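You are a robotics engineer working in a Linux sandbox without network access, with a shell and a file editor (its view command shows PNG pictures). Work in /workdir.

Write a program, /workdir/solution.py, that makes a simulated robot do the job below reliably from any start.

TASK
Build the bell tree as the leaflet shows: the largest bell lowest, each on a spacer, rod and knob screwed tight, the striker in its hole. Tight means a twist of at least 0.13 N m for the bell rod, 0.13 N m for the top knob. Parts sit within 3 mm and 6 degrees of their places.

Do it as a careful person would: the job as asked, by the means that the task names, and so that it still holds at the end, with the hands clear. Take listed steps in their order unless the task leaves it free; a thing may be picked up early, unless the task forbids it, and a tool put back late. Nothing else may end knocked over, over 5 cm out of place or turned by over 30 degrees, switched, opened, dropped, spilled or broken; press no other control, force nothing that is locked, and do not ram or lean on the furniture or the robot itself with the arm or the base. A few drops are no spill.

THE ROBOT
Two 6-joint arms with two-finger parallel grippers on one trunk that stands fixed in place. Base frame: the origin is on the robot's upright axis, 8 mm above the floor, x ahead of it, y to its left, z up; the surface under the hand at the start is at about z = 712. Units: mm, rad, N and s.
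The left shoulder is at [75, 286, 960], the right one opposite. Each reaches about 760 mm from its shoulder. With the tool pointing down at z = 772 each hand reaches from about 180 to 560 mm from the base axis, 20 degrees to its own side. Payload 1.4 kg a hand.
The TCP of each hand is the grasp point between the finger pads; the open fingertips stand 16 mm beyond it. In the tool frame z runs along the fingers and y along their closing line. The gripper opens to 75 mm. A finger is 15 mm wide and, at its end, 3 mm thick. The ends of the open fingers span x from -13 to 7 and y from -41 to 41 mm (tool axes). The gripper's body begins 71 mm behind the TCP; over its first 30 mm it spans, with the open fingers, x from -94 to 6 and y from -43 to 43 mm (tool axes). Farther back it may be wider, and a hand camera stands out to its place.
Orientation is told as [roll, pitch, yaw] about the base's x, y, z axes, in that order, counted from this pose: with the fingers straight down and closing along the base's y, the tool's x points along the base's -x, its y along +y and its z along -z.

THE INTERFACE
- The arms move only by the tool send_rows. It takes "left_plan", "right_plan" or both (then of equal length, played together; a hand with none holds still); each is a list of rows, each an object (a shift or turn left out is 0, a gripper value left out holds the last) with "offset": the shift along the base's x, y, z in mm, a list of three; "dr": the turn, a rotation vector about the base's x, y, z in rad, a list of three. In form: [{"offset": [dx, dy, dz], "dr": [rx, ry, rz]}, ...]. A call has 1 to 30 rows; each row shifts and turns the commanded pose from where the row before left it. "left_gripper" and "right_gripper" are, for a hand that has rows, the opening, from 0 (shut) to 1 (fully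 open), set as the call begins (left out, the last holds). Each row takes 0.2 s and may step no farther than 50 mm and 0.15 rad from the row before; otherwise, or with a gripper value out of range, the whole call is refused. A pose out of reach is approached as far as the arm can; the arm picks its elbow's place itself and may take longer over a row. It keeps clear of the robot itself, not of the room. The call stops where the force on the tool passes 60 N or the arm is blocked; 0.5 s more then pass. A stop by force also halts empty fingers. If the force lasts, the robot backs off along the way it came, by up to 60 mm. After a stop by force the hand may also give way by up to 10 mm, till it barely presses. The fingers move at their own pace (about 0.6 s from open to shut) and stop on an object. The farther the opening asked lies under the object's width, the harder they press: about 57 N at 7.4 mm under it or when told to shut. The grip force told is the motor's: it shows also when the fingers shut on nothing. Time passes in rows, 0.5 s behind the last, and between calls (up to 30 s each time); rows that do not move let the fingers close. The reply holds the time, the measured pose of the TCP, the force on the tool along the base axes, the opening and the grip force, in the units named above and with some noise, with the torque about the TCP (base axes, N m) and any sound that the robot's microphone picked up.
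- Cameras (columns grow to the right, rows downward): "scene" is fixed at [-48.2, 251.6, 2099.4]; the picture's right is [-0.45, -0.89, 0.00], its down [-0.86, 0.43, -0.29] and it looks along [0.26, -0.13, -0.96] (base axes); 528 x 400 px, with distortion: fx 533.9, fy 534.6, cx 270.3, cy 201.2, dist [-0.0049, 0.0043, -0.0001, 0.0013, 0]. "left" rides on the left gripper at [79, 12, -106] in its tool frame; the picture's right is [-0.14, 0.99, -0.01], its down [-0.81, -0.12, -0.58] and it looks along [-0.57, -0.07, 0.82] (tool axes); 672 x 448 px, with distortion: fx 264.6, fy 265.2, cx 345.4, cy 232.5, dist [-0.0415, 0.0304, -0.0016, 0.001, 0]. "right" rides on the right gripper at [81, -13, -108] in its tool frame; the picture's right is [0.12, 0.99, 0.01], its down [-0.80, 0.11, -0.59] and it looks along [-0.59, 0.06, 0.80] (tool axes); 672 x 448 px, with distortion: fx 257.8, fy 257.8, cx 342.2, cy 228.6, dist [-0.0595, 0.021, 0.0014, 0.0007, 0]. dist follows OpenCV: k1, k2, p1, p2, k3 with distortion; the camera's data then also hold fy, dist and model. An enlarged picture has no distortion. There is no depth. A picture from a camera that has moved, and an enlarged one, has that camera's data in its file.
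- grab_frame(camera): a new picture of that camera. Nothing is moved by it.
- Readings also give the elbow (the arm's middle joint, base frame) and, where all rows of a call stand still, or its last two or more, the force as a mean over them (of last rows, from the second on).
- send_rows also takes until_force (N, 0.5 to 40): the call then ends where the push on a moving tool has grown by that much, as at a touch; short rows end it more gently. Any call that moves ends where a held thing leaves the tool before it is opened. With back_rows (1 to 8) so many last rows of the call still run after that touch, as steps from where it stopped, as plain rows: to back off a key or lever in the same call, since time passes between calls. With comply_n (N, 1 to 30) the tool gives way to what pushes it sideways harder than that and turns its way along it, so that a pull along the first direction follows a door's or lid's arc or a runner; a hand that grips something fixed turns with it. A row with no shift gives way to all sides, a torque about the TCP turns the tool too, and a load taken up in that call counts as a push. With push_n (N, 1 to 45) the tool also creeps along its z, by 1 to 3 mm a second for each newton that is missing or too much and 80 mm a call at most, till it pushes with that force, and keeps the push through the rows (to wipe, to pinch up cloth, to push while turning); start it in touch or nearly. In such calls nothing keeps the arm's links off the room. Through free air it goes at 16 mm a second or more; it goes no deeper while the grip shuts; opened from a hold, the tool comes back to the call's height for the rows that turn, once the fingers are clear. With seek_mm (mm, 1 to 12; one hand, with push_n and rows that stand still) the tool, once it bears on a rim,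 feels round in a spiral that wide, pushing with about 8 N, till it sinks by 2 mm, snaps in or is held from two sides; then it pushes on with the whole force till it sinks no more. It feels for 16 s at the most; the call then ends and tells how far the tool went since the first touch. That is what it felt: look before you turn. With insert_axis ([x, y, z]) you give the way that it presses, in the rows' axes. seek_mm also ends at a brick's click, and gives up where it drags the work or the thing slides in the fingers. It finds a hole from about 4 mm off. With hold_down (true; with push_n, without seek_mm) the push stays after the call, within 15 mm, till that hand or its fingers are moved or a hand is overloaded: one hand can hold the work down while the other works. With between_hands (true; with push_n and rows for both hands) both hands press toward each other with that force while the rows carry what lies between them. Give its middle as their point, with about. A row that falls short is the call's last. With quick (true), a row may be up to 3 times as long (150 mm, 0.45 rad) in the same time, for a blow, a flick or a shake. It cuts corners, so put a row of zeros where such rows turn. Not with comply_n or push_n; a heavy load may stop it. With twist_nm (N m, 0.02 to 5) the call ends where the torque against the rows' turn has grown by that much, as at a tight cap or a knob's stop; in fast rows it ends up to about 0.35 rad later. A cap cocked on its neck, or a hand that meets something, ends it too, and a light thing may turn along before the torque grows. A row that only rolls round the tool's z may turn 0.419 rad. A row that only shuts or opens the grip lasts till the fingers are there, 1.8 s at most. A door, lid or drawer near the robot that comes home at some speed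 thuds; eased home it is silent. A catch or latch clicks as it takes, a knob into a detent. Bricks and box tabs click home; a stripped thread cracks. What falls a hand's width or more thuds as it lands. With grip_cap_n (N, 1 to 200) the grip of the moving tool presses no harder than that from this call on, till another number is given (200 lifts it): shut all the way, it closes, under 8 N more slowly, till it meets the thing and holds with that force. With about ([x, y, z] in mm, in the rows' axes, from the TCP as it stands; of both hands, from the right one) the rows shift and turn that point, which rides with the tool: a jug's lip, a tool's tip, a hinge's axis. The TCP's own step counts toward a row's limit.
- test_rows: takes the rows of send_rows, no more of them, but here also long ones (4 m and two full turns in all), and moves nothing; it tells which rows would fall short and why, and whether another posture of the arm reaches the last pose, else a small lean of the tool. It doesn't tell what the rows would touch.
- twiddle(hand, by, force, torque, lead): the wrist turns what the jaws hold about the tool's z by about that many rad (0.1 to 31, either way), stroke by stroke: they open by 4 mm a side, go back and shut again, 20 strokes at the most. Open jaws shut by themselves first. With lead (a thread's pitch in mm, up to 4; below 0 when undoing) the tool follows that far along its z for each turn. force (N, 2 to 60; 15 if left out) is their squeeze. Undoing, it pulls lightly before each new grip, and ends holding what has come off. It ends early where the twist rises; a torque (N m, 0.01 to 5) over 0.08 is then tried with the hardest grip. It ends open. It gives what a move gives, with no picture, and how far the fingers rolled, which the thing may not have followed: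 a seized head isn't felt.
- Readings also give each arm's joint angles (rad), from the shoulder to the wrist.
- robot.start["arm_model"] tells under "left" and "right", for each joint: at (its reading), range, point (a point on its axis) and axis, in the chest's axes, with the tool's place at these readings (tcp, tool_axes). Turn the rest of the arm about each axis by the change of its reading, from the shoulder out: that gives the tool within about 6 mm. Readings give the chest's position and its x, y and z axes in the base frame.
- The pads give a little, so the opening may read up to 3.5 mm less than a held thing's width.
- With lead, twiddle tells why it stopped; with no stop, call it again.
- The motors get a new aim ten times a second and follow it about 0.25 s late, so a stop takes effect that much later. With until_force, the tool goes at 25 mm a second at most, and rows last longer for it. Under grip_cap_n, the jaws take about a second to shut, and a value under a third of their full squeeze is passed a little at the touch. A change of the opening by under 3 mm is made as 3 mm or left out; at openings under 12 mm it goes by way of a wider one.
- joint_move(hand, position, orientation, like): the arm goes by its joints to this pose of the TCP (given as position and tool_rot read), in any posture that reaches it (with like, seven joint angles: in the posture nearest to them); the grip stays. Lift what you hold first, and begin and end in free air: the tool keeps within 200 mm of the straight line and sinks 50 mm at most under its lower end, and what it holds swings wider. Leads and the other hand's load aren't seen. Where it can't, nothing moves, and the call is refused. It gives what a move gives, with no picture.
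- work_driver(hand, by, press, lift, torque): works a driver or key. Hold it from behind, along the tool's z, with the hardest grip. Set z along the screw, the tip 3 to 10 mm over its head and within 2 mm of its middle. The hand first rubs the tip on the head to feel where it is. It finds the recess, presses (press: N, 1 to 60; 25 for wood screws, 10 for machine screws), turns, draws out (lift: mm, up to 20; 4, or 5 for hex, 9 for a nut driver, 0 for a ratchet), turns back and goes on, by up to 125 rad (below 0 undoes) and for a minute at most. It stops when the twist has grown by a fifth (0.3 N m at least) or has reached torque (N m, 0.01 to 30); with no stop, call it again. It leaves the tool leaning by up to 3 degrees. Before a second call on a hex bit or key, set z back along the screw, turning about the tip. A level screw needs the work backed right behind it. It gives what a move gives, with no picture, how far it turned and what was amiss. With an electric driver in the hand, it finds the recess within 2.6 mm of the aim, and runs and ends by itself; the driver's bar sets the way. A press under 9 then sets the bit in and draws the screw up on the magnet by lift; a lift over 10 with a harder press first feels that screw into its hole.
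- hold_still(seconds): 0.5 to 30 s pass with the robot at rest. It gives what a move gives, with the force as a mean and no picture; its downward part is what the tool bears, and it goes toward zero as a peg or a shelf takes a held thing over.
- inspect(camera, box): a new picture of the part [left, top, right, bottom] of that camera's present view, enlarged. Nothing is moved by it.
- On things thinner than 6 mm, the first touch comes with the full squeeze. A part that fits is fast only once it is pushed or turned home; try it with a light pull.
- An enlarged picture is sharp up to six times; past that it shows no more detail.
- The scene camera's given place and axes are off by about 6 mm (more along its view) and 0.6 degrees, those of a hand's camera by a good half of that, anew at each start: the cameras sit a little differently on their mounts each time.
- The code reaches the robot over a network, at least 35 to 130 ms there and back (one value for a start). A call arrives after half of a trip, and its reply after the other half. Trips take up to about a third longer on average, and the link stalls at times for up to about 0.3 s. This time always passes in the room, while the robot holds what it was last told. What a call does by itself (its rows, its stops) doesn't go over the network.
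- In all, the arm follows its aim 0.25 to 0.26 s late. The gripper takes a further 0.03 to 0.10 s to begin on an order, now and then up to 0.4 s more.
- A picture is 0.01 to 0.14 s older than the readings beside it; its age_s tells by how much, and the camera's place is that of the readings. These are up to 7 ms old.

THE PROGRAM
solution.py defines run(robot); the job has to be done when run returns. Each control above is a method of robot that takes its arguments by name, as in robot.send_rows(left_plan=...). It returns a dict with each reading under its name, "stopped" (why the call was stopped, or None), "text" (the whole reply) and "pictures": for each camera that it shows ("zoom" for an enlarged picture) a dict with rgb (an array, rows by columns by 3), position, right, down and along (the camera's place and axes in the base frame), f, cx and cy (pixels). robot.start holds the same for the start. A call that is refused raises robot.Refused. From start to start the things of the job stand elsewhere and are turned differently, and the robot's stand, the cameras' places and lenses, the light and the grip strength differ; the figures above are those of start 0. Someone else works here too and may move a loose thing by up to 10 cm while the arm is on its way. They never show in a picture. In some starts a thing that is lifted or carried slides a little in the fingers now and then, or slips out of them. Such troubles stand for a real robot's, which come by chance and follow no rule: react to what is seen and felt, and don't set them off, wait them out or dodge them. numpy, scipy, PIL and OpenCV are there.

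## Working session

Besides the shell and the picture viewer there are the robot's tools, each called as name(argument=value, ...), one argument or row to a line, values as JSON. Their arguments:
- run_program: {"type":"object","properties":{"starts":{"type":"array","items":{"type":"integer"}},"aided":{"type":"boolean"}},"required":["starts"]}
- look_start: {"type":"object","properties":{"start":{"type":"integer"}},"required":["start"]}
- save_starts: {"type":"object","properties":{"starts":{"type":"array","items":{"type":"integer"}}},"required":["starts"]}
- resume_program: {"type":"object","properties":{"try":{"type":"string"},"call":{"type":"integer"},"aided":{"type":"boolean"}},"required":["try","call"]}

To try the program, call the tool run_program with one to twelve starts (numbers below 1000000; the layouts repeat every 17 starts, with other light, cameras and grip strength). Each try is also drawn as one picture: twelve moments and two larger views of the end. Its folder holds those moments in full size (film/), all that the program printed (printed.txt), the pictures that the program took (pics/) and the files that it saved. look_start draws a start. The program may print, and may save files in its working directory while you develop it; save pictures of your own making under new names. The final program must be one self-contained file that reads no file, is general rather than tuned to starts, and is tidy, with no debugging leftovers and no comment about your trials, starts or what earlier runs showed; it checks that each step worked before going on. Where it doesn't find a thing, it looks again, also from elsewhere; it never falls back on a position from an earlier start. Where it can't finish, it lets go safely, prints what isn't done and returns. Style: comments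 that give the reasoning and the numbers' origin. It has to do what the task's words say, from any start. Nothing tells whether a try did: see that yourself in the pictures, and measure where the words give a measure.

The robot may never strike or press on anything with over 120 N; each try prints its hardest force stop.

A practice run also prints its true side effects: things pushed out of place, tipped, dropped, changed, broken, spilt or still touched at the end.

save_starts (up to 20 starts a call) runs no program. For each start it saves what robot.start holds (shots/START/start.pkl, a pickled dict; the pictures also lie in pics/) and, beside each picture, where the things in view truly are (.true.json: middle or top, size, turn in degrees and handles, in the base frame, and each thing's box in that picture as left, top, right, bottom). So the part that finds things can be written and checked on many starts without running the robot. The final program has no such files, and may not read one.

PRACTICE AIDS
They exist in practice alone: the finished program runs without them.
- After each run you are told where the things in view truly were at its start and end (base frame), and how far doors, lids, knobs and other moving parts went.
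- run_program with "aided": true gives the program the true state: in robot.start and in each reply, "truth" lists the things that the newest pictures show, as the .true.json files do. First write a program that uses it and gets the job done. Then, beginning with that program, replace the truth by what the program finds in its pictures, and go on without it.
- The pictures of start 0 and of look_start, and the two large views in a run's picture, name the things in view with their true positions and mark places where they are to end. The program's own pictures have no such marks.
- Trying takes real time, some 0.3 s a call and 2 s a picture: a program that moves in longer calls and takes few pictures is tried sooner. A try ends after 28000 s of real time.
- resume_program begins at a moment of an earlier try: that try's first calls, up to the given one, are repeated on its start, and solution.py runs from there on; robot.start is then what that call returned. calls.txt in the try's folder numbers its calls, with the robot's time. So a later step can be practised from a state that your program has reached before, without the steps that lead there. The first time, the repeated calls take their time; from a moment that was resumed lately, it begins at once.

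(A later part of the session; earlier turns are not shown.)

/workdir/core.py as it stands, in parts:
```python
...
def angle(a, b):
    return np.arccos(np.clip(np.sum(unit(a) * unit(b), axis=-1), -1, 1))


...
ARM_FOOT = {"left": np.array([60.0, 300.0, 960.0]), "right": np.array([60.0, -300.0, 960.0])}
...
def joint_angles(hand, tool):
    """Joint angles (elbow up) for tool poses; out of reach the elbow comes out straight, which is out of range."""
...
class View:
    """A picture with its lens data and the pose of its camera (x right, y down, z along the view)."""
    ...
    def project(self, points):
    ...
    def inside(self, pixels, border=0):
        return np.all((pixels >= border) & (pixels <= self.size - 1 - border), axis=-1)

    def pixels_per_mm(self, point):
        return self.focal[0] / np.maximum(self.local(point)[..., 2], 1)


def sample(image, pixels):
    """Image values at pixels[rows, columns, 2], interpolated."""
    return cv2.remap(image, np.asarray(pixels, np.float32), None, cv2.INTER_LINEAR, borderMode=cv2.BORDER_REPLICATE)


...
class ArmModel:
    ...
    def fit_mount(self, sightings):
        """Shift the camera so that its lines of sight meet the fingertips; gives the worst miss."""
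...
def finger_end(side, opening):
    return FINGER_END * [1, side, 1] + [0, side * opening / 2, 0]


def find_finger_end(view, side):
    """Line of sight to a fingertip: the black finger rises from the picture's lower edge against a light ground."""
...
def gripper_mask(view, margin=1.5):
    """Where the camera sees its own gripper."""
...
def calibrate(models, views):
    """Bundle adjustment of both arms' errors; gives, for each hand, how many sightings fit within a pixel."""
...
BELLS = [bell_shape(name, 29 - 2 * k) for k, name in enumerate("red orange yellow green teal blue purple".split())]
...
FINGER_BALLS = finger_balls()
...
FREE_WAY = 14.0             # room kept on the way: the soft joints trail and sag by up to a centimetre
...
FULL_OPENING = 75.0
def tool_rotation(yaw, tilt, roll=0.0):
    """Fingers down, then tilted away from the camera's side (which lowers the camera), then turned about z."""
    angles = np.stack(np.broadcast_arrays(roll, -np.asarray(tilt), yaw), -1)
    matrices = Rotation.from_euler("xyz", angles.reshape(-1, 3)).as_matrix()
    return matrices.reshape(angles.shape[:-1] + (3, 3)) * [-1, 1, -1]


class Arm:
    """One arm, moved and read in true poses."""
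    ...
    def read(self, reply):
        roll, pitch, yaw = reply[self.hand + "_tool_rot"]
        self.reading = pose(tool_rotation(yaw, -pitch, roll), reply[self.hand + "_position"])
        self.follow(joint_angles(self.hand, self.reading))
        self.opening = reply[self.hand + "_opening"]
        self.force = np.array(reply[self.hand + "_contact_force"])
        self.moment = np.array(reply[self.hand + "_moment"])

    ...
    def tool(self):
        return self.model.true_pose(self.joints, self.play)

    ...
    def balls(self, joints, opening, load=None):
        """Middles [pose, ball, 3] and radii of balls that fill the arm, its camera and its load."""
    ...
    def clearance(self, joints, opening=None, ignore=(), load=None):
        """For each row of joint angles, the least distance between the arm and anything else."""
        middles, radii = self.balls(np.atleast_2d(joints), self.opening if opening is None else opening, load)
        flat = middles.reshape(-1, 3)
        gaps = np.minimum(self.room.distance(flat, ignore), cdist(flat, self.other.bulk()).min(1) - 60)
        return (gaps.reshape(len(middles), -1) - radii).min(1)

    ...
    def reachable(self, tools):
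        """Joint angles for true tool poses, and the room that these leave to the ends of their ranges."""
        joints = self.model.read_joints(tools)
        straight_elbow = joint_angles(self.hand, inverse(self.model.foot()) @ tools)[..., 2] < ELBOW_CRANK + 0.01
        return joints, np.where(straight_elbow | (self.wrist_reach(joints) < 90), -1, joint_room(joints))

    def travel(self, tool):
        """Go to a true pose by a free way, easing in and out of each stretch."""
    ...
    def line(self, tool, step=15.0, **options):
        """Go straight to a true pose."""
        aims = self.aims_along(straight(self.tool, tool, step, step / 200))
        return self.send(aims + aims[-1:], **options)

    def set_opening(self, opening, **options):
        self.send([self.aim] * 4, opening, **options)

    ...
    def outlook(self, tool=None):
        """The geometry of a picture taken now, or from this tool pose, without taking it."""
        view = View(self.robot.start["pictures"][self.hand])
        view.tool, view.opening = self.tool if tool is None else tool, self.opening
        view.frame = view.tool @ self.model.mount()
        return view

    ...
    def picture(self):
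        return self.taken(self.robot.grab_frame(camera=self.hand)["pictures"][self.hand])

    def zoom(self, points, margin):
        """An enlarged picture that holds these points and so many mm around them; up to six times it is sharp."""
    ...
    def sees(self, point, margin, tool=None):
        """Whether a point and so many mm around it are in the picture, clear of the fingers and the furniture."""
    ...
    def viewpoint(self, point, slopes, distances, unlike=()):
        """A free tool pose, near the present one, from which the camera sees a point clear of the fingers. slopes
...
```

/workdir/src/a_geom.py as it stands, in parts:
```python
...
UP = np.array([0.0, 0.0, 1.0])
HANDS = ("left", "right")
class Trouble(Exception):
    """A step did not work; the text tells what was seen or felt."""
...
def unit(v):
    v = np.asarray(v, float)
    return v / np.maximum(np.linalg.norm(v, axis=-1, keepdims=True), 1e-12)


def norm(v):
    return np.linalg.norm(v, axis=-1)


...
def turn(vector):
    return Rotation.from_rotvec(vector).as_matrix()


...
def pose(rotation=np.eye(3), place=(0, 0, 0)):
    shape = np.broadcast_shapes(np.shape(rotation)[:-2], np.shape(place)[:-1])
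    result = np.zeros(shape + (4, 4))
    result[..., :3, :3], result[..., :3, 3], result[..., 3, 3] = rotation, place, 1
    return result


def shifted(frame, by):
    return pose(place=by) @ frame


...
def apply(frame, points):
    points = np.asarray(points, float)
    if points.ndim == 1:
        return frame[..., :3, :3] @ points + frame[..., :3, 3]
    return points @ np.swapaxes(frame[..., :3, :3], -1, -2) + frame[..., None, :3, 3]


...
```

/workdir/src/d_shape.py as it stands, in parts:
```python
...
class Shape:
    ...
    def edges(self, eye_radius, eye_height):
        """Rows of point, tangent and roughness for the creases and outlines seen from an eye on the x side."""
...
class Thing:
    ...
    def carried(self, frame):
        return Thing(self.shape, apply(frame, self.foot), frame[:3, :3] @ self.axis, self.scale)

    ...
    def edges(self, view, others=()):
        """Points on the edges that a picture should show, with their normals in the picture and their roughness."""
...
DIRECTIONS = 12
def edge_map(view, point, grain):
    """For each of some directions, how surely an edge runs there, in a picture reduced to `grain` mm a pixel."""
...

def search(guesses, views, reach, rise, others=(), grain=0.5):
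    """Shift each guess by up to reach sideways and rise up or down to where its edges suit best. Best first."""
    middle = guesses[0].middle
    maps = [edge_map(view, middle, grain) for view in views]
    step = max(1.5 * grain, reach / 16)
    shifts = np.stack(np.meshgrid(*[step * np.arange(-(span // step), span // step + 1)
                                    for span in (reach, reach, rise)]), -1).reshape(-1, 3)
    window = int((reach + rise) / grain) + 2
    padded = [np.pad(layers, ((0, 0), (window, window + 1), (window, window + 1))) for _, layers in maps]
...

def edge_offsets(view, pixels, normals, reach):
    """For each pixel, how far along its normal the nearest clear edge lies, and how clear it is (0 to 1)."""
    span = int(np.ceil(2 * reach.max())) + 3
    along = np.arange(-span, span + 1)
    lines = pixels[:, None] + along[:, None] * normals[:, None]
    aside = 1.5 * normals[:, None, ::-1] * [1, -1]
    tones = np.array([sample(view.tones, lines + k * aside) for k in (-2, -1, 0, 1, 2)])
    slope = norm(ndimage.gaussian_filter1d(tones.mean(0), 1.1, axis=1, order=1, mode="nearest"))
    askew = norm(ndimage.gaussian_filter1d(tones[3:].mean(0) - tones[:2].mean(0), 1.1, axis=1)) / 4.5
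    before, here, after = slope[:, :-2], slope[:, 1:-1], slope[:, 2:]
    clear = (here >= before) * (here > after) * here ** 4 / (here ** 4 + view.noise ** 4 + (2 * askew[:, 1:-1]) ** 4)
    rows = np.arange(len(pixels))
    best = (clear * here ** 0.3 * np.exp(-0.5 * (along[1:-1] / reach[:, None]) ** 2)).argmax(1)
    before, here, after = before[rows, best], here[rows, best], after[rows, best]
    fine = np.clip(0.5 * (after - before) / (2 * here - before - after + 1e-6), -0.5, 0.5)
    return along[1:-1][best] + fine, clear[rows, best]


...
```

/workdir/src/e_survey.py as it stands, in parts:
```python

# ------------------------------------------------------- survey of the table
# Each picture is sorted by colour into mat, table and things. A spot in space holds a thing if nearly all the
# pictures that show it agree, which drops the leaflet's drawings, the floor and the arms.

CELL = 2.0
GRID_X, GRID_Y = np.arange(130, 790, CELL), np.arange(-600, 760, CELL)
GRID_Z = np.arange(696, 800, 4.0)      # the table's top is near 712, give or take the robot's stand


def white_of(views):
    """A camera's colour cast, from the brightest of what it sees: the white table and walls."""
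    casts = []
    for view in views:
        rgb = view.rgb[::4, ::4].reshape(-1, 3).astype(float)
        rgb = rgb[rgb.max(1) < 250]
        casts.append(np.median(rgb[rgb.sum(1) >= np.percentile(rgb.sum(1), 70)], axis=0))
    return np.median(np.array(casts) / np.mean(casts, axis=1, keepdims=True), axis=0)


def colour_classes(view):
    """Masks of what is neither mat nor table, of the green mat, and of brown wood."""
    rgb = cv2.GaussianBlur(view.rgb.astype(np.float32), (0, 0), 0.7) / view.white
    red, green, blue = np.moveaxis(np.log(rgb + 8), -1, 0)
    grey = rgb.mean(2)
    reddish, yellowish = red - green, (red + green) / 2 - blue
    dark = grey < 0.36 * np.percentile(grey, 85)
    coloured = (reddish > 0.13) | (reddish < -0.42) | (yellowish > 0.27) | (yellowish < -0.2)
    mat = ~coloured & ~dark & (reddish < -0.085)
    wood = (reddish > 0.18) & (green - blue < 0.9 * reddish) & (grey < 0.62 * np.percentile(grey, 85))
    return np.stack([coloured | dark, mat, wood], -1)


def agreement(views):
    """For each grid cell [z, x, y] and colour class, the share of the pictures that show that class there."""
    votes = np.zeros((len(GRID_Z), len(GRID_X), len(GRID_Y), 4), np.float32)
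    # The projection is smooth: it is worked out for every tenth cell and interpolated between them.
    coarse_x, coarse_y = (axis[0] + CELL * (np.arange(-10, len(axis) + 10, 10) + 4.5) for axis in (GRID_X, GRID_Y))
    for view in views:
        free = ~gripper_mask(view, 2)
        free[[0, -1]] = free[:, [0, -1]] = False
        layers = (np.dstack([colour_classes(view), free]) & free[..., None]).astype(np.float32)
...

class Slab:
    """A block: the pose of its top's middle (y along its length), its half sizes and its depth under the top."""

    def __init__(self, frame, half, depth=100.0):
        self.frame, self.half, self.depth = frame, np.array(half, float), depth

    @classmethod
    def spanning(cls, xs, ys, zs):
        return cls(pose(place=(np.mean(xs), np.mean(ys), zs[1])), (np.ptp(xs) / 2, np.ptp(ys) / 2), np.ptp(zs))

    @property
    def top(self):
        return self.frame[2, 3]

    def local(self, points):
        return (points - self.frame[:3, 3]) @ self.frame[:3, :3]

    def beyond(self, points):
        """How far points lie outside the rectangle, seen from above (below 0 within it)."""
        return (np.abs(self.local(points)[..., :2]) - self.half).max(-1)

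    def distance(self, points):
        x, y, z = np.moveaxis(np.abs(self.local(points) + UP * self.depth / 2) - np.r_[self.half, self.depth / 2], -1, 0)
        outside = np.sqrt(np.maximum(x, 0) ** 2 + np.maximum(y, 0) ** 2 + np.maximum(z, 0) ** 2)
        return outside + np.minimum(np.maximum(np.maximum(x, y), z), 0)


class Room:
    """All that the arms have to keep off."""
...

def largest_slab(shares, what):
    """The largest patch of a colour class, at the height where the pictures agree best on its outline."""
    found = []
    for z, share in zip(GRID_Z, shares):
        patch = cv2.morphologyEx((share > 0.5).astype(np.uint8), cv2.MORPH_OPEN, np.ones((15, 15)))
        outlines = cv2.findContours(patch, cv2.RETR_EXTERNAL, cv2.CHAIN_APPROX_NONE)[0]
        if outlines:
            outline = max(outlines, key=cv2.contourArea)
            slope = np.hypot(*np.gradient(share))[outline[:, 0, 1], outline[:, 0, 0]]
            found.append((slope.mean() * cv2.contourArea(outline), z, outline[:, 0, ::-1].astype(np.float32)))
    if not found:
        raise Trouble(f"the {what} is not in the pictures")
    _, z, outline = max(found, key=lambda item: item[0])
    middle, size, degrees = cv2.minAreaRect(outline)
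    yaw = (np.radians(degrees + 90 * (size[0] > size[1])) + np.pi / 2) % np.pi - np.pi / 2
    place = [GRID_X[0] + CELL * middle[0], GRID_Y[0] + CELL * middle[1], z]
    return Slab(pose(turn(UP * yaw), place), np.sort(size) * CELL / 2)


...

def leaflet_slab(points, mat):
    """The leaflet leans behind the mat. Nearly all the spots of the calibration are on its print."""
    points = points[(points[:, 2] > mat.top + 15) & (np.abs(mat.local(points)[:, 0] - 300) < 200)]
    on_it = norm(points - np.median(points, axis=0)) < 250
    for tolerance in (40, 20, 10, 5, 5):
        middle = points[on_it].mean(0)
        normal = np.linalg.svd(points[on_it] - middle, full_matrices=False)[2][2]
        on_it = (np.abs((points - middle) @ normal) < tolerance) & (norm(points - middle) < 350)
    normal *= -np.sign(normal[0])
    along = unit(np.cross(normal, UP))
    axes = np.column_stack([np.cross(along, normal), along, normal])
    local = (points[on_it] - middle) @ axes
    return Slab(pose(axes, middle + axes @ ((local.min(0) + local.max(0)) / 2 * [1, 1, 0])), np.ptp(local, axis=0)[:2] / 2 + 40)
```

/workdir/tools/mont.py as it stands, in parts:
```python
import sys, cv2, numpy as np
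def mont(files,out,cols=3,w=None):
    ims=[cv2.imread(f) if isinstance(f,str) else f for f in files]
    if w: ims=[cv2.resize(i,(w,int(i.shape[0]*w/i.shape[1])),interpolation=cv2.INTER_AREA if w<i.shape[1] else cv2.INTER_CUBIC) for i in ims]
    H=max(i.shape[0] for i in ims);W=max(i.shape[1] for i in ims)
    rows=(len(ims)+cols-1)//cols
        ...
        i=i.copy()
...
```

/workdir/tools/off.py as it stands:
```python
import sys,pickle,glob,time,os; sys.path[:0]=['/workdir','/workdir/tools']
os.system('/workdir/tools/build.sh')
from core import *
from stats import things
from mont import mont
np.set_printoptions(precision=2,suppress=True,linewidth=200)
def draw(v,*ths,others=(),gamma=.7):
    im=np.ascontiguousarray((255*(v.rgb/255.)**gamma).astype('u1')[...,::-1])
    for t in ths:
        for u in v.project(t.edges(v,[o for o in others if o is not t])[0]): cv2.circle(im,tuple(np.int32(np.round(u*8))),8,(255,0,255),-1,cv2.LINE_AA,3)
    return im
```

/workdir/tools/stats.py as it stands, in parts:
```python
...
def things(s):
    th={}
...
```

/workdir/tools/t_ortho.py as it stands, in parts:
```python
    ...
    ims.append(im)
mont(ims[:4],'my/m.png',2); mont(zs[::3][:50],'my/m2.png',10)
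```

View /workdir/my/m.png

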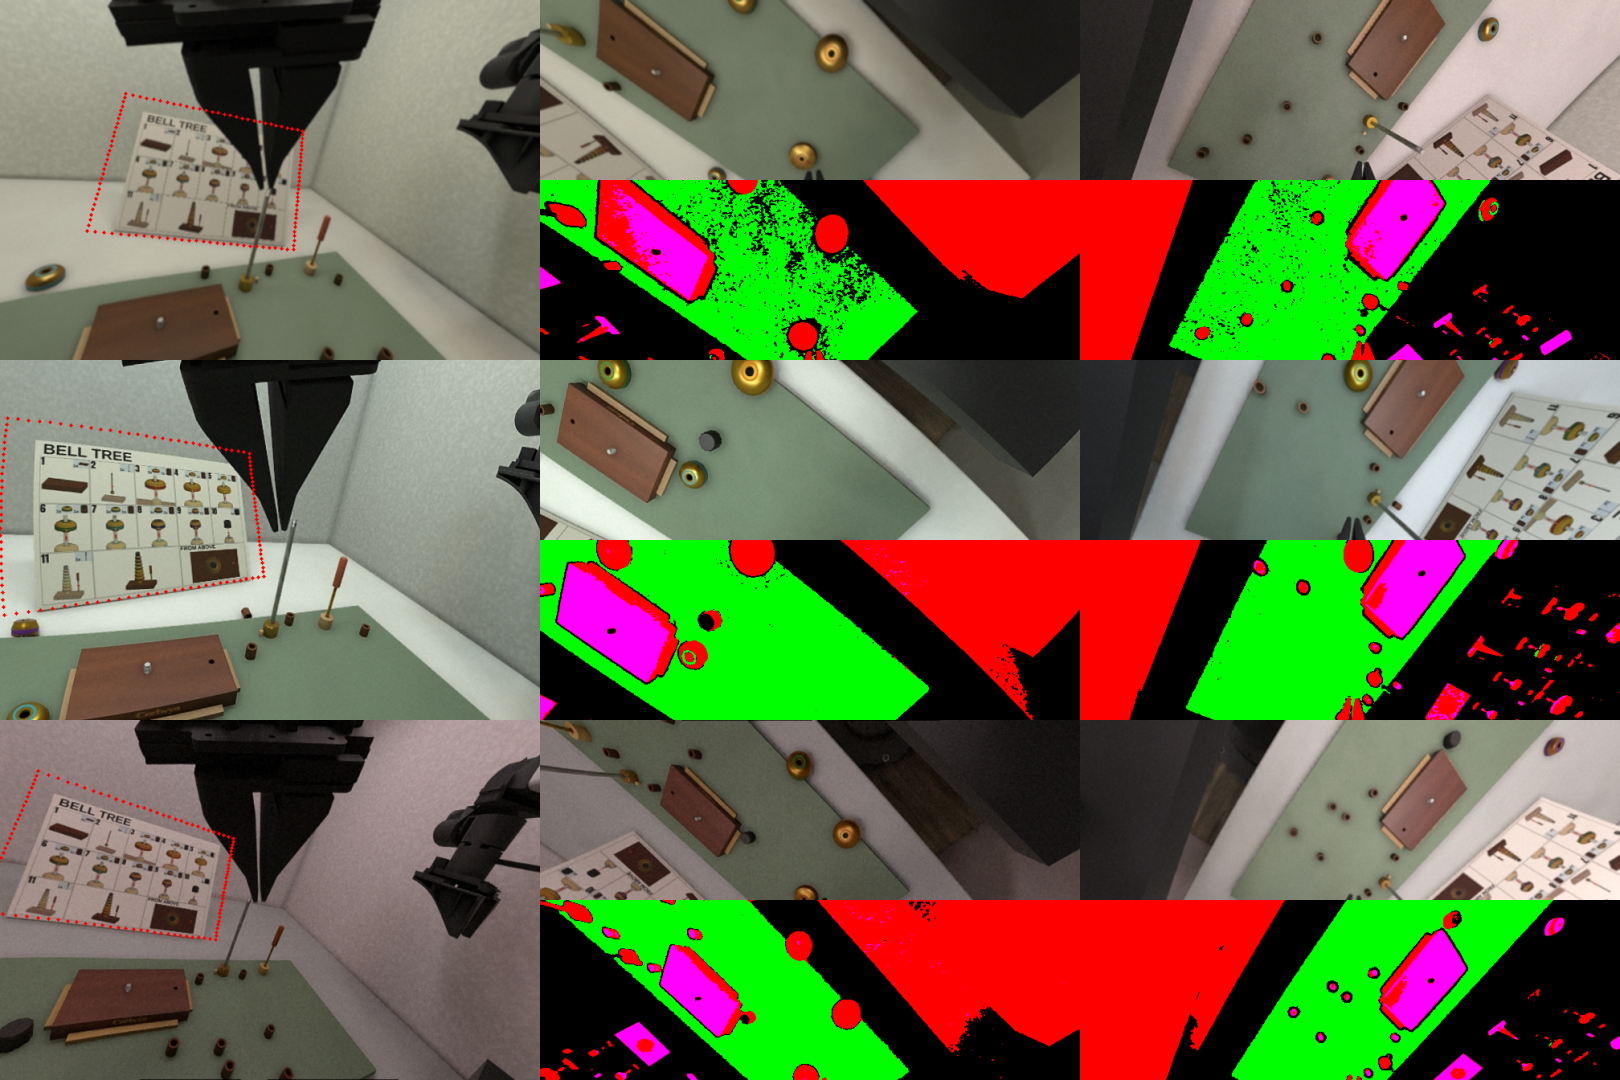

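```bash
cd /workdir && python3 - <<'E'
p='/workdir/src/e_survey.py'; s=open(p).read()
a=s.index('class Slab:'); b=s.index('def largest_slab'); c=s.index('def leaflet_slab')
new='''

# ----------------------------------------------------------------- obstacles

'''+s[a:b]+'''# ------------------------------------------------------- survey of the table
# Each picture is sorted by colour into mat, table and things. A spot holds a thing if nearly all the pictures that
# show it agree, which drops the leaflet's drawings, the floor and the arms.

TABLE_HEIGHT, MAT_THICKNESS = 712.0, 14.0


def colour_masks(views):
    """For each picture of one camera, masks of the green mat and of what is neither mat nor table."""
    logs = [np.log(cv2.GaussianBlur(view.rgb.astype(np.float32), (0, 0), 0.8) + 8) for view in views]
    upper = np.vstack([log[:len(log) // 2:4, ::4].reshape(-1, 3) for log in logs])     # the half that looks down
    upper = upper[upper.max(1) < np.log(258)]
    white = np.median(upper[upper.sum(1) > np.percentile(upper.sum(1), 85)] @ (np.eye(3) - 1 / 3), axis=0)
    mat_green = np.percentile((upper - white) @ [-1, 1, 0], 82)
    masks = []
    for log in logs:
        greenish, yellowish, light = (log - white) @ [-1, 1, 0], (log - white) @ [0.5, 0.5, -1], log.mean(2)
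        ground = cv2.medianBlur((40 * light).astype(np.uint8), 91) / 40
        coloured = (greenish < -0.13) | (greenish > 2 * mat_green + 0.05) | (yellowish > 0.27) | (yellowish < -0.17)
        mat = ~coloured & (greenish > 0.55 * mat_green)
        masks.append((mat, coloured | (light < ground - np.where(mat, 0.75, 0.3))))
    return masks


def agreement(views, masks, area, cell):
    """A grid of points on a slab's top, and for each the share of the pictures whose mask covers it."""
    # The projection is smooth: it is worked out for every eighth cell and interpolated between them.
    axes = [8 * cell * np.arange(-count, count + 1) for count in np.ceil(area.half / (8 * cell))]
    points = apply(area.frame, np.stack(np.meshgrid(*axes, [0], indexing="ij"), -1)[:, :, 0])

    def fine(values):
        return cv2.resize(values.astype(np.float32), None, fx=8, fy=8)[4:-4, 4:-4]

    votes = 0
    for view, mask in zip(views, masks):
        free = ~gripper_mask(view, 2)
        free[[0, -1]] = free[:, [0, -1]] = False
        steepness = unit(view.place - points)[..., 2] ** 3      # flat views show a thing's neighbours over it
        votes += sample(np.float32(np.dstack([mask & free, free])), fine(view.project(points))) * fine(steepness)[..., None]
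    return fine(points).astype(float), votes[..., 0] / np.maximum(votes[..., 1], 0.6)


def mat_slab(views, masks):
    """The largest green patch, at the height where the pictures agree best on its outline."""
    found = []
    for z in TABLE_HEIGHT + np.arange(-10, 50, 5):
        points, share = agreement(views, masks, Slab.spanning((100, 750), (-550, 650), (0, z)), 3)
        patch = cv2.morphologyEx(np.uint8(share > 0.5), cv2.MORPH_OPEN, np.ones((7, 7)))
        for outline in cv2.findContours(patch, cv2.RETR_EXTERNAL, cv2.CHAIN_APPROX_NONE)[0]:
            column, row = outline[:, 0].T
            if len(row) > 400:
                found.append((np.hypot(*np.gradient(share))[row, column].mean(), z, points[row, column, :2]))
    if not found:
        raise Trouble("the mat is not in the pictures")
    _, z, outline = max(found, key=lambda item: item[0])
    middle, size, degrees = cv2.minAreaRect(np.float32(outline))
    yaw = (np.radians(degrees + 90 * (size[0] > size[1])) + np.pi / 2) % np.pi - np.pi / 2
    return Slab(pose(turn(UP * yaw), (*middle, z)), np.sort(size) / 2)


def base_middle(views, masks, mat):
    """The wooden base is by far the largest thing on the mat, and lies square to it."""
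    points, share = agreement(views, masks, Slab(shifted(mat.frame, 12 * UP), mat.half), 2)
    cover = cv2.GaussianBlur(cv2.blur(share, (85, 53)), (0, 0), 3)
    return points.reshape(-1, 3)[cover.argmax()]


def lumps(views, masks, room):
    """Middles and rough radii of what lies on the mat and on the table around it."""
    found = []
    for height in (8, 8 - MAT_THICKNESS):
        points, share = agreement(views, masks, Slab(shifted(room.mat.frame, height * UP), room.mat.half + 190), 2)
        on_leaflet = (room.leaflet.local(points)[..., 2] < 5) & (room.leaflet.beyond(points) < -20)
        solid = (cv2.GaussianBlur(share, (0, 0), 0.7) > 0.66) & (room.table.beyond(points) < 0) & ~on_leaflet
        solid &= room.battens.beyond(points) > 0
        depth = 2 * cv2.distanceTransform(np.uint8(ndimage.binary_fill_holes(solid) & (room.battens.beyond(points) > 0)),
                                          cv2.DIST_L2, 5)
        smooth = cv2.GaussianBlur(depth, (0, 0), 1.2)
        peaks = (smooth > 2.2) & (smooth == cv2.dilate(smooth, np.ones((5, 5))))
        peaks &= np.sign(height) * room.mat.beyond(points) < 12
        found += zip(points[peaks], depth[peaks])
    kept = []
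    for middle, radius in sorted(found, key=lambda lump: -lump[1]):
        if all(norm((middle - other)[:2]) > size + 8 for other, size in kept):
            kept.append((middle, radius))
    return kept


'''+s[c:]
open(p,'w').write(new)
p='/workdir/src/d_shape.py'; s=open(p).read()
a=s.index('def search('); b=s.index('def edge_offsets')
s=s[:a]+'''def search(guesses, views, middle, reach, rise, others=(), grain=0.5):
    """Shift each guess by up to reach sideways and rise up or down to where its edges suit best. Best first."""
    step = max(1.5 * grain, reach / 16)
    shifts = np.stack(np.meshgrid(*[step * np.arange(-(span // step), span // step + 1)
                                    for span in (reach, reach, rise)]), -1).reshape(-1, 3)
    slack = np.ones((2 * int(step / grain / 2 + 0.3) + 1,) * 2)
    maps = []
    for view in views:
        factor, layers = edge_map(view, middle, grain)
        moves = np.int32(np.round(factor * (view.project(middle + shifts) - view.project(middle))))
        window = np.abs(moves).max()
        maps.append((factor, np.pad(layers, [(0, 0)] + [(window, window + 1)] * 2), 2 * window + 1, moves + window))
    found = []
    for guess in guesses:
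        total, count = np.zeros(len(shifts)), 30       # the 30 keep a guess with few edges from winning by chance
        for view, (factor, layers, size, moves) in zip(views, maps):
            points, normals, _ = guess.edges(view, others)
            pixels = np.int32((view.project(points) + 0.5) * factor)
            direction = np.int32(np.round(np.arctan2(normals[:, 1], normals[:, 0]) / np.pi * DIRECTIONS)) % DIRECTIONS
            score = np.zeros((size, size), np.float32)
            for (u, v), d in zip(pixels, direction):
                score += layers[d, v:v + size, u:u + size]
            total += (0.3 * score + 0.7 * cv2.dilate(score, slack))[moves[:, 1], moves[:, 0]]
            count += len(points)
        found.append(guess.carried(pose(place=shifts[total.argmax()])))
        found[-1].match = total.max() / count
    return sorted(found, key=lambda thing: -thing.match)


'''+s[b:]
open(p,'w').write(s)
E
cat > tools/t_surv.py <<'E'
from off import *
ims=[]
for s in (0,3,9,10,15):
    M,V,P=pickle.load(open(f'my/cal_{s}.pkl','rb')); th=things(s); z=[t for t in th if t['name']=='bell rod'][0]['foot_top_z'][0]
    V=[v for v in V if v.tag=='survey' and v.tool[1,3]>-370]; t0=time.time()
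    mm,tm=zip(*[m for h in HANDS for m in colour_masks([v for v in V if v.hand==h])])
    R=Room(); R.mat=mat=mat_slab(V,mm); b=base_middle(V,tm,mat); R.leaflet=leaflet_slab(P,mat)
    R.battens=Slab(pose(mat.frame[:3,:3],b),(58,90)); R.table=Slab(mat.frame@pose(place=(150,0,-14)),mat.half+[200,230])
    Ls=lumps(V,tm,R)
    print(s,z,'mat',mat.frame[:3,3],mat.half,'base',mat.local(b),round(time.time()-t0,1),len(Ls),'missed',[t['name'] for t in th if min(norm((p-t['centre'])[:2]) for p,r in Ls)>12])
    pts,A=agreement(V,tm,Slab(shifted(mat.frame,4*UP),mat.half+[120,150]),2); im=cv2.cvtColor((255*A).astype('u1'),8)
    for p,r in Ls:
        i,j=np.unravel_index(norm(pts-p).argmin(),A.shape); cv2.circle(im,(j,i),int(r/2),(0,0,255),1)
    ims.append(im[::-1,::-1].copy())
mont(ims,'my/m.png',2)
E
python3 tools/t_surv.py
```

```text
0 726.0 mat [352.38   6.46 722.  ] [152.23 411.53] base [47. -9. 12.] 1.5 18 missed ['bell striker', 'blue banded bell', 'orange banded bell', 'purple banded bell', 'red banded bell', 'teal banded bell', 'wooden spacer', 'yellow banded bell']
3 741.0 mat [386.2  15.  732. ] [158.78 429.61] base [51. -9. 12.] 1.6 17 missed ['blue banded bell', 'purple banded bell', 'red banded bell', 'yellow banded bell']
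9 724.0 mat [420.88  -4.68 717.  ] [150.41 407.85] base [45. -9. 12.] 1.4 24 missed []
10 735.0 mat [363.08  87.63 727.  ] [152.56 411.87] base [ 45. -11.  12.] 1.4 18 missed []
15 739.0 mat [422.   5. 737.] [154.5 421.5] base [49. -9. 12.] 1.5 24 missed ['bell rod', 'bell striker', 'orange banded bell', 'purple banded bell', 'teal banded bell', 'wooden spacer', 'wooden spacer', 'wooden spacer', 'wooden spacer', 'wooden spacer', 'wooden spacer', 'wooden spacer', 'yellow banded bell']
```

View /workdir/my/m.png

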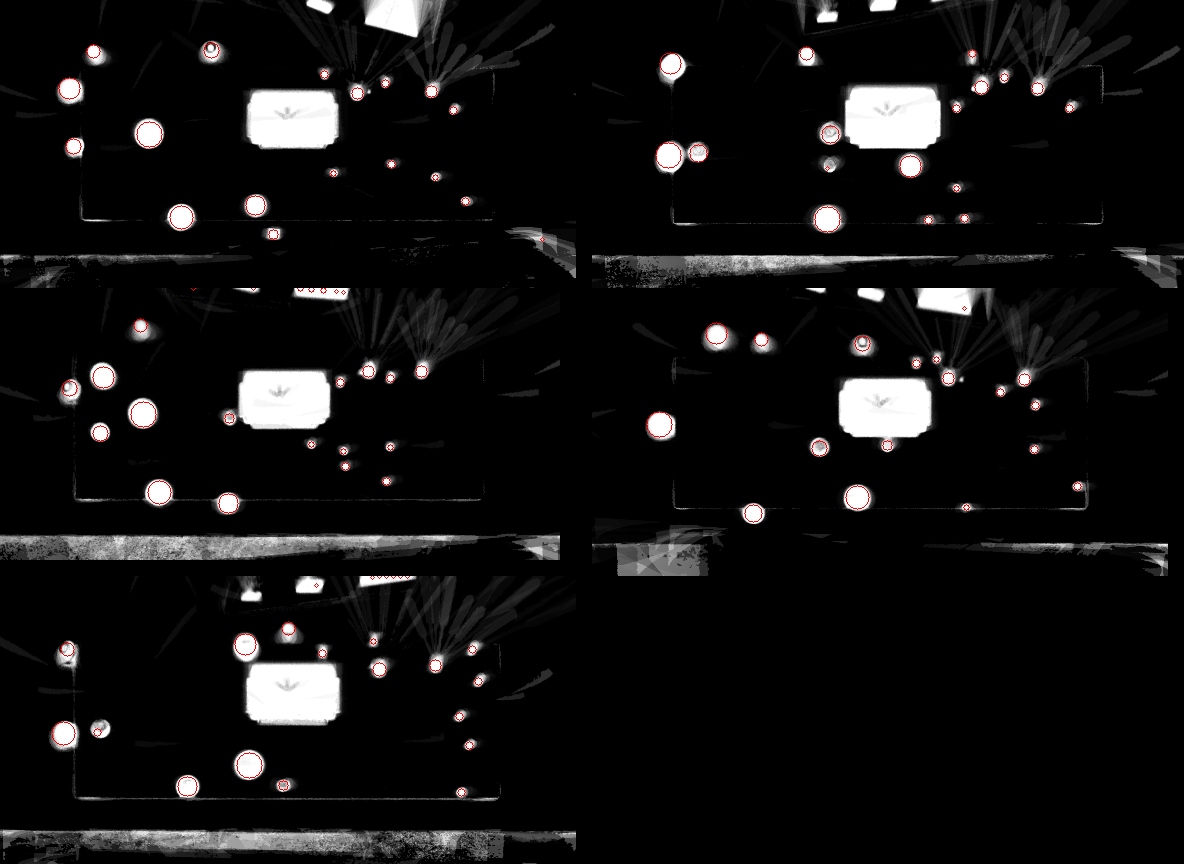

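```bash
cd /workdir && python3 - <<'E'
p='/workdir/src/e_survey.py'; s=open(p).read()
a=s.index('        on_leaflet = '); b=s.index('        smooth = cv2.GaussianBlur(depth')
s=s[:a]+'''        local = room.leaflet.local(points)
        allowed = (local[..., 2] > 5) | (np.abs(local[..., 1]) > room.leaflet.half[1] - 25)
        allowed &= (room.table.beyond(points) < 0) & (room.battens.beyond(points) > 0)
        solid = ndimage.binary_closing(allowed & (cv2.GaussianBlur(share, (0, 0), 0.7) > 0.58), iterations=2)
        depth = 2 * cv2.distanceTransform(np.uint8(allowed & ndimage.binary_fill_holes(solid)), cv2.DIST_L2, 5)
'''+s[b:]
s=s.replace("(smooth > 2.2)","(smooth > 2.8)")
open(p,'w').write(s)
E
cat > src/g_find.py <<'E'


# ---------------------------------------------------------- finding the parts

# Poses of the left hand (x, y, z, then yaw, tilt and roll in degrees; mirrored for the right one) from which the
# whole table is seen, and in which every joint takes angles far enough apart to tell its error from the others'.
SURVEY_POSES = [(290, 480, 1010, -60, -10, 5), (300, 400, 1010, -40, -10, 20), (340, 330, 1010, -50, -5, 5),
                (240, 220, 1060, -70, 25, 10), (250, 160, 1010, -70, -5, 20), (450, -20, 1010, -20, 35, 20),
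                (300, -50, 1010, -10, 35, -25), (400, -80, 1060, 40, -10, -25), (240, 20, 1010, 60, -10, -20),
                (350, 190, 1010, 60, -10, -15), (320, 210, 1060, 80, 0, -15), (450, 210, 1010, 10, 40, -20),
                (290, 270, 1010, 40, -5, -10), (280, 330, 1060, 40, 10, -10), (300, 360, 1010, 80, 0, -10),
                (290, 450, 1010, 10, 15, -15), (400, 380, 1010, -15, 5, -5)]


class Workshop:
    """Both arms, and what they know of the table."""

    def __init__(self, robot):
        self.room = Room()
        self.arms = [Arm(robot, hand, self.room) for hand in HANDS]
        self.arms[0].other, self.arms[1].other = self.arms[::-1]
        self.scale = 0.96

    def park(self, arm):
        """Out of the other arm's way, with the camera facing the light table and wall."""
        rest = pose(tool_rotation(0.6 * arm.side, 0.4), (300, 370 * arm.side, 1040))
        if norm(arm.tool[:3, 3] - rest[:3, 3]) > 40:
            arm.travel(rest)

    def use(self, arm):
        self.park(arm.other)
        return arm

    def arms_by_nearness(self, point):
        return sorted(self.arms, key=lambda arm: norm(point - ARM_FOOT[arm.hand]))

    def find_fingertips(self, arm):
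        """Measure where the camera sits against the fingertips; a wide and a narrow opening give the depth."""
        for yaw, tilt in ((0.6, 0.4), (0.9, 0.6), (0.2, 0.7), (0.4, 0.2)):
            arm.travel(pose(tool_rotation(yaw * arm.side, tilt), (310, 360 * arm.side, 1040)))
            sightings = []
            for opening in (FULL_OPENING, 19):
                arm.set_opening(opening)
                for side in (-1, 1):
                    tip = finger_end(side, arm.opening)
                    sightings.append((tip, find_finger_end(arm.zoom(apply(arm.tool, tip), 5), side)))
            if all(sight is not None for _, sight in sightings) and arm.model.fit_mount(sightings) < 0.6:
                return
            arm.model.mount_shift = np.zeros(3)
        raise Trouble(f"the {arm.hand} camera does not show its fingertips clearly")

    def overview(self):
        """Pictures of the whole table from both hands, with their masks of mat and things."""
        views, masks = [], []
        for arm in self.arms:
            self.use(arm).set_opening(2)       # shut fingers hide the least
            own = []
            for x, y, z, yaw, tilt, roll in SURVEY_POSES:
                tool = pose(tool_rotation(*np.radians([arm.side * yaw, tilt, arm.side * roll])), (x, arm.side * y, z))
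                joints, room = arm.reachable(tool)
                if room > 0 and arm.clearance(joints)[0] > FREE_WAY:
                    arm.travel(tool)
                    own.append(arm.picture())
            views += own
            masks += colour_masks(own)
        return views, *zip(*masks)

    def first_survey(self):
        """Calibrate the arms and find the furniture; gives the lumps on the table."""
        room = self.room
        for arm in self.arms:
            x, y, z = arm.tool[:3, 3]
            arm.line(pose(arm.tool[:3, :3], (min(x, 330), y, max(z, 1010))), step=30)
        for arm in sorted(self.arms, key=lambda arm: -arm.side * arm.tool[1, 3]):
            self.find_fingertips(arm)
        views, mat_masks, thing_masks = self.overview()
        fitting, points = calibrate({arm.hand: arm.model for arm in self.arms}, views)
        if fitting.min() < 200:
            raise Trouble("the pictures do not agree well enough to calibrate the arms")
        room.mat = mat_slab(views, mat_masks)
        room.leaflet = leaflet_slab(points, room.mat)
        # The table begins some 60 mm before the mat; walls stand 230 mm beyond its ends.
        room.table = Slab(room.mat.frame @ pose(place=(150, 0, -MAT_THICKNESS)), room.mat.half + [205, 220])
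        room.walls = [Slab(room.mat.frame @ pose(place=(0, side * (room.mat.half[1] + 400), 1000)), (900, 200), 1500)
                      for side in (-1, 1)]
        room.battens = Slab(pose(room.mat.frame[:3, :3], base_middle(views, thing_masks, room.mat)), (59, 92))
        spots = lumps(views, thing_masks, room)
        # Any of the lumps may be the foot of the rod, 200 mm tall, till it has been looked at.
        room.unknown = [Slab(pose(place=middle + 205 * UP), (20, 20), 300) for middle, radius in spots if radius < 19]
        return spots

    def close_ups(self, spots, count=2, slopes=(0.1, 0.7), arm=None):
        """For each spot (middle and radius), enlarged pictures from different sides."""
        views = [[] for _ in spots]
        nearest = [arm or self.arms_by_nearness(middle)[0] for middle, _ in spots]
        for k in sorted(range(len(spots)), key=lambda k: spots[k][0][1]):
            arm = self.use(nearest[k])
            for _ in range(count - len(views[k])):
                seen = [view.place - spots[k][0] for view in views[k]]
                tool = arm.viewpoint(spots[k][0], slopes, (200, 340), seen)
                if tool is None:
                    tool = arm.viewpoint(spots[k][0], (0, 1.2), (160, 450), seen)
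                if tool is None:
                    break
                arm.travel(tool)
                for j, (middle, radius) in enumerate(spots):
                    toward = arm.outlook().place - middle
                    if j == k or (nearest[j] is arm and len(views[j]) < count and norm(toward) < 380
                                  and slopes[0] < angle(toward, UP) < slopes[1] and arm.sees(middle, radius + 8)
                                  and all(angle(toward, view.place - middle) > 0.5 for view in views[j])):
                        views[j].append(arm.zoom(middle, radius + 15))
        return views
E
cat > dev/common.py <<'E'


import pickle, time, copy
np.set_printoptions(precision=2, suppress=True, linewidth=200)
def _getstate(self): return {k: v for k, v in self.__dict__.items() if k not in ('tones', 'robot', 'reply')}
View.__getstate__ = Arm.__getstate__ = _getstate
_CL = [View, Arm, ArmModel, Slab, Room, Thing, Workshop] + ([Builder] if 'Builder' in globals() else [])
def _shapes(): return {v.name: v for v in list(globals().values()) + BELLS if isinstance(v, Shape)}
class _P(pickle.Pickler):
    def persistent_id(self, o):
        if isinstance(o, Shape): return 's' + o.name
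        if isinstance(o, type) and o in _CL: return 'c' + o.__name__
class _U(pickle.Unpickler):
    def persistent_load(self, i): return _shapes()[i[1:]] if i[0] == 's' else globals()[i[1:]]
def dump(o, name):
    with open(name, 'wb') as f: _P(f).dump(o)
def load(name): return _U(open(name, 'rb')).load()
E
cat > dev/e1.py <<'E'
def run(robot):
    t0=time.time(); w=Workshop(robot); lag=[]
    _s=Arm.send
    def send(self,*a,**k):
        q=self.joints; r=_s(self,*a,**k); lag.append((self.hand,q,joint_angles(self.hand,self.aim),self.joints,self.force,self.moment)); return r
    Arm.send=send
    spots=w.first_survey(); print(len(spots),time.time()-t0)
    b=w.room.battens
    spots+=[(apply(b.frame,[0,10,16]),12),(apply(b.frame,[0,-65,10]),12)]
    V=w.close_ups(spots,2); print(time.time()-t0)
    V2=w.close_ups(spots,2,(.85,1.25)); print(time.time()-t0)
    tall=[]
    for t in robot.start['truth']:
        if t['name'] in('bell rod','bell striker'):
            m=min((s for s in spots if s[1]>10),key=lambda s:norm((s[0]-t['centre'])[:2]))[0]
            tall+=[(m+UP*(t['size'][2]-40),35),(m+UP*(t['size'][2]/2-10),t['size'][2]*.4)]
    V3=w.close_ups(tall,2,(.8,1.4))
    for a in w.arms: w.park(a)
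    dump((w,spots,V,V2,tall,V3,lag,robot.start),'log.pkl'); print(time.time()-t0)
E
cat > tools/build.sh <<'E'
#!/bin/bash
cd /workdir; cat src/*.py dev/common.py > core.py
if [ "$1" = final ]; then cat src/*.py > solution.py; elif [ -n "$1" ]; then cat core.py "$@" > solution.py; fi; python3 -m py_compile solution.py core.py
E
tools/build.sh dev/e1.py
```

```text
(no output)
```

run_program(
  starts=[2,3],
  aided=true,
)

```text
start 2: the program crashed; ended at 196 s after 108 calls; force stops 0; side effects: none; picture: runs/010_start2/film.png
truly, at the start (base frame, mm): wooden spacer middle [411.0, -276.0, 745.0], turned -86.0 degrees; red banded bell middle [424.0, 285.0, 745.0], turned -95.0 degrees; wooden spacer middle [473.0, -310.0, 745.0], turned 131.0 degrees; orange banded bell middle [232.0, 127.0, 742.0], turned -162.0 degrees; wooden spacer middle [278.0, -343.0, 745.0], turned 32.0 degrees; yellow banded bell middle [605.0, 309.0, 732.0], turned 117.0 degrees; wooden spacer middle [307.0, -98.0, 745.0], turned 62.0 degrees; green banded bell middle [236.0, -15.0, 745.0], turned -65.0 degrees; wooden spacer middle [450.0, -384.0, 745.0], turned -140.0 degrees; teal banded bell middle [566.0, 98.0, 732.0], turned 49.0 degrees; wooden spacer middle [306.0, -245.0, 745.0], turned -68.0 degrees; blue banded bell middle [394.0, 373.0, 745.0], turned -95.0 degrees; wooden spacer middle [240.0, -188.0, 745.0], turned 41.0 degrees; purple banded bell middle [524.0, 39.0, 745.0], turned 72.0 degrees; bell striker middle [464.0, -274.0, 802.0], turned -95.0 degrees; bell rod middle [449.0, -152.0, 831.0], turned 16.0 degrees
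truly, at the end (base frame, mm): wooden spacer middle [411.0, -276.0, 745.0], turned -86.0 degrees; red banded bell middle [424.0, 285.0, 745.0], turned -95.0 degrees; wooden spacer middle [473.0, -310.0, 745.0], turned 131.0 degrees; orange banded bell middle [232.0, 127.0, 742.0], turned -162.0 degrees; wooden spacer middle [278.0, -343.0, 745.0], turned 32.0 degrees; yellow banded bell middle [605.0, 309.0, 732.0], turned 117.0 degrees; wooden spacer middle [307.0, -98.0, 745.0], turned 62.0 degrees; green banded bell middle [236.0, -15.0, 745.0], turned -65.0 degrees; wooden spacer middle [450.0, -384.0, 745.0], turned -140.0 degrees; teal banded bell middle [566.0, 98.0, 732.0], turned 49.0 degrees; wooden spacer middle [306.0, -245.0, 745.0], turned -68.0 degrees; blue banded bell middle [394.0, 373.0, 745.0], turned -95.0 degrees; wooden spacer middle [240.0, -188.0, 745.0], turned 41.0 degrees; purple banded bell middle [524.0, 39.0, 745.0], turned 72.0 degrees; bell striker middle [464.0, -274.0, 802.0], turned -95.0 degrees; bell rod middle [449.0, -152.0, 831.0], turned 16.0 degrees
17 102.09372639656067
Traceback (most recent call last):
  File "solution.py", line 1193, in run
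    V=w.close_ups(spots,2); print(time.time()-t0)
  File "solution.py", line 1159, in close_ups
    arm.travel(tool)
    ~~~~~~~~~~^^^^^^
  File "solution.py", line 983, in travel
    raise Trouble(f"the {self.hand} arm was stopped on its way: {stopped}")
<run_path>.Trouble: the right arm was stopped on its way: stopped in row 3 (right hand): the arm was blocked (forearm on something outside); the commanded pose is now the measured one

start 3: the program ran to its end; ended at 505 s after 253 calls; force stops 0; side effects: none; picture: runs/010_start3/film.png
truly, at the start (base frame, mm): wooden spacer middle [235.0, -64.0, 751.0], turned 19.0 degrees; red banded bell middle [389.0, 445.0, 747.0], turned -129.0 degrees; wooden spacer middle [441.0, -358.0, 751.0], turned -137.0 degrees; orange banded bell middle [248.0, 138.0, 750.0], turned -137.0 degrees; wooden spacer middle [509.0, -231.0, 751.0], turned -162.0 degrees; yellow banded bell middle [573.0, 430.0, 744.0], turned 83.0 degrees; wooden spacer middle [562.0, -171.0, 734.0], turned -94.0 degrees; green banded bell middle [344.0, -35.0, 750.0], turned -90.0 degrees; wooden spacer middle [454.0, -133.0, 751.0], turned 66.0 degrees; teal banded bell middle [416.0, 122.0, 750.0], turned 122.0 degrees; wooden spacer middle [295.0, -124.0, 751.0], turned 77.0 degrees; blue banded bell middle [394.0, 387.0, 750.0], turned -93.0 degrees; wooden spacer middle [235.0, -137.0, 751.0], turned 61.0 degrees; purple banded bell middle [579.0, 160.0, 742.0], turned -168.0 degrees; bell striker middle [486.0, -298.0, 810.0], turned -93.0 degrees; bell rod middle [493.0, -185.0, 841.0], turned -12.0 degrees
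truly, at the end (base frame, mm): wooden spacer middle [235.0, -64.0, 751.0], turned 19.0 degrees; red banded bell middle [389.0, 445.0, 747.0], turned -129.0 degrees; wooden spacer middle [441.0, -358.0, 751.0], turned -137.0 degrees; orange banded bell middle [248.0, 138.0, 750.0], turned -137.0 degrees; wooden spacer middle [509.0, -231.0, 751.0], turned -162.0 degrees; yellow banded bell middle [573.0, 430.0, 744.0], turned 83.0 degrees; wooden spacer middle [562.0, -171.0, 734.0], turned -94.0 degrees; green banded bell middle [344.0, -35.0, 750.0], turned -90.0 degrees; wooden spacer middle [454.0, -133.0, 751.0], turned 66.0 degrees; teal banded bell middle [416.0, 122.0, 750.0], turned 122.0 degrees; wooden spacer middle [295.0, -124.0, 751.0], turned 77.0 degrees; blue banded bell middle [394.0, 387.0, 750.0], turned -93.0 degrees; wooden spacer middle [235.0, -137.0, 751.0], turned 61.0 degrees; purple banded bell middle [579.0, 160.0, 742.0], turned -168.0 degrees; bell striker middle [486.0, -298.0, 810.0], turned -93.0 degrees; bell rod middle [493.0, -185.0, 841.0], turned -12.0 degrees
17 101.85388350486755
205.65281319618225
315.04395270347595
332.165673494339
```

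```bash
cd /workdir; wc -l src/*.py; tail -4 runs/010_start2/calls.txt | cut -c1-400; ls runs/010_start2/film | tail -3
```

```text
  155 src/a_geom.py
   78 src/b_view.py
  201 src/c_calib.py
  235 src/d_shape.py
  158 src/e_survey.py
  227 src/f_arm.py
  112 src/g_find.py
 1166 total
105 192.4 s send_rows
106 192.5 s inspect
107 194.4 s send_rows
108 195.5 s send_rows
09_146s.png
10_184s.png
11_196s.png
```

View /workdir/runs/010_start2/film.png

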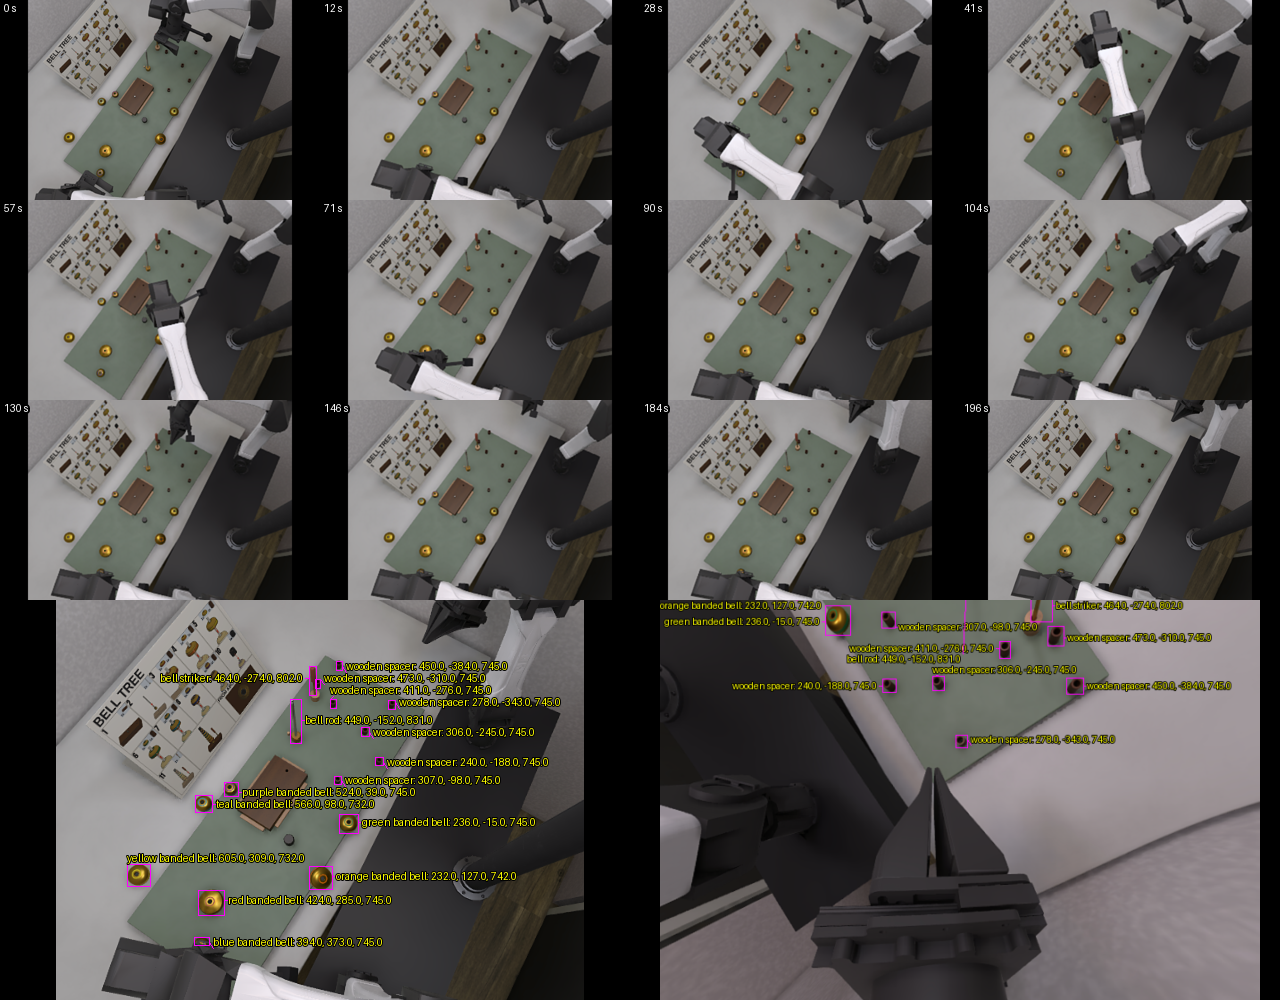

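```bash
cd /workdir && cat > tools/t_a.py <<'E'
from off import *
ims=[]
for s in range(17):
    X,Y=np.meshgrid(np.arange(700,100,-2.5),np.arange(-250,-750,-2.5),indexing='ij'); G=np.stack([X,Y,0*X+715],-1); best=None
    for k in range(s,57,17):
        v=View(pickle.load(open(f'shots/{k}/start.pkl','rb'))['pictures']['right']); u=v.project(G); ok=v.inside(u)
        if best is None or ok.sum()>best[0]: best=(ok.sum(),sample(v.rgb,u)*ok[...,None])
    im=np.ascontiguousarray(best[1][...,::-1])
    for y in(-400,-500,-600,-700): im[::4,int((-250-y)/2.5)]=(0,0,255)
    cv2.putText(im,str(s),(3,14),0,.5,(0,255,255)); ims.append(im)
mont(ims,'my/m1.png',8)
L=pickle.load(open('runs/008_start13/log.pkl','rb'))
class R: start=L['start']
a=Arm(R,'left',None); a.model.errors[:]=0; ims=[]
for e in L['log']:
    if e['box'] is not None:
        v=View(e['pic']); a.read(e['read']); c,r=a.balls(a.joints[None],a.opening); im=np.ascontiguousarray((255*(v.rgb/255.)**.6).astype('u1')[...,::-1])
        for p,q in list(zip(c[0],r))[2*len(FINGER_BALLS)+20:]+list(zip(c[0],r))[:8]: cv2.circle(im,tuple(np.int32(v.project(p))),int(q*v.pixels_per_mm(p)),(0,0,255),1)
        ims.append(im)
mont(ims[:4],'my/m2.png',4,400); cv2.imwrite('my/m.png',np.vstack([cv2.imread('my/m1.png'),cv2.imread('my/m2.png')]))
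E
python3 tools/t_a.py
```

```text
(no output)
```

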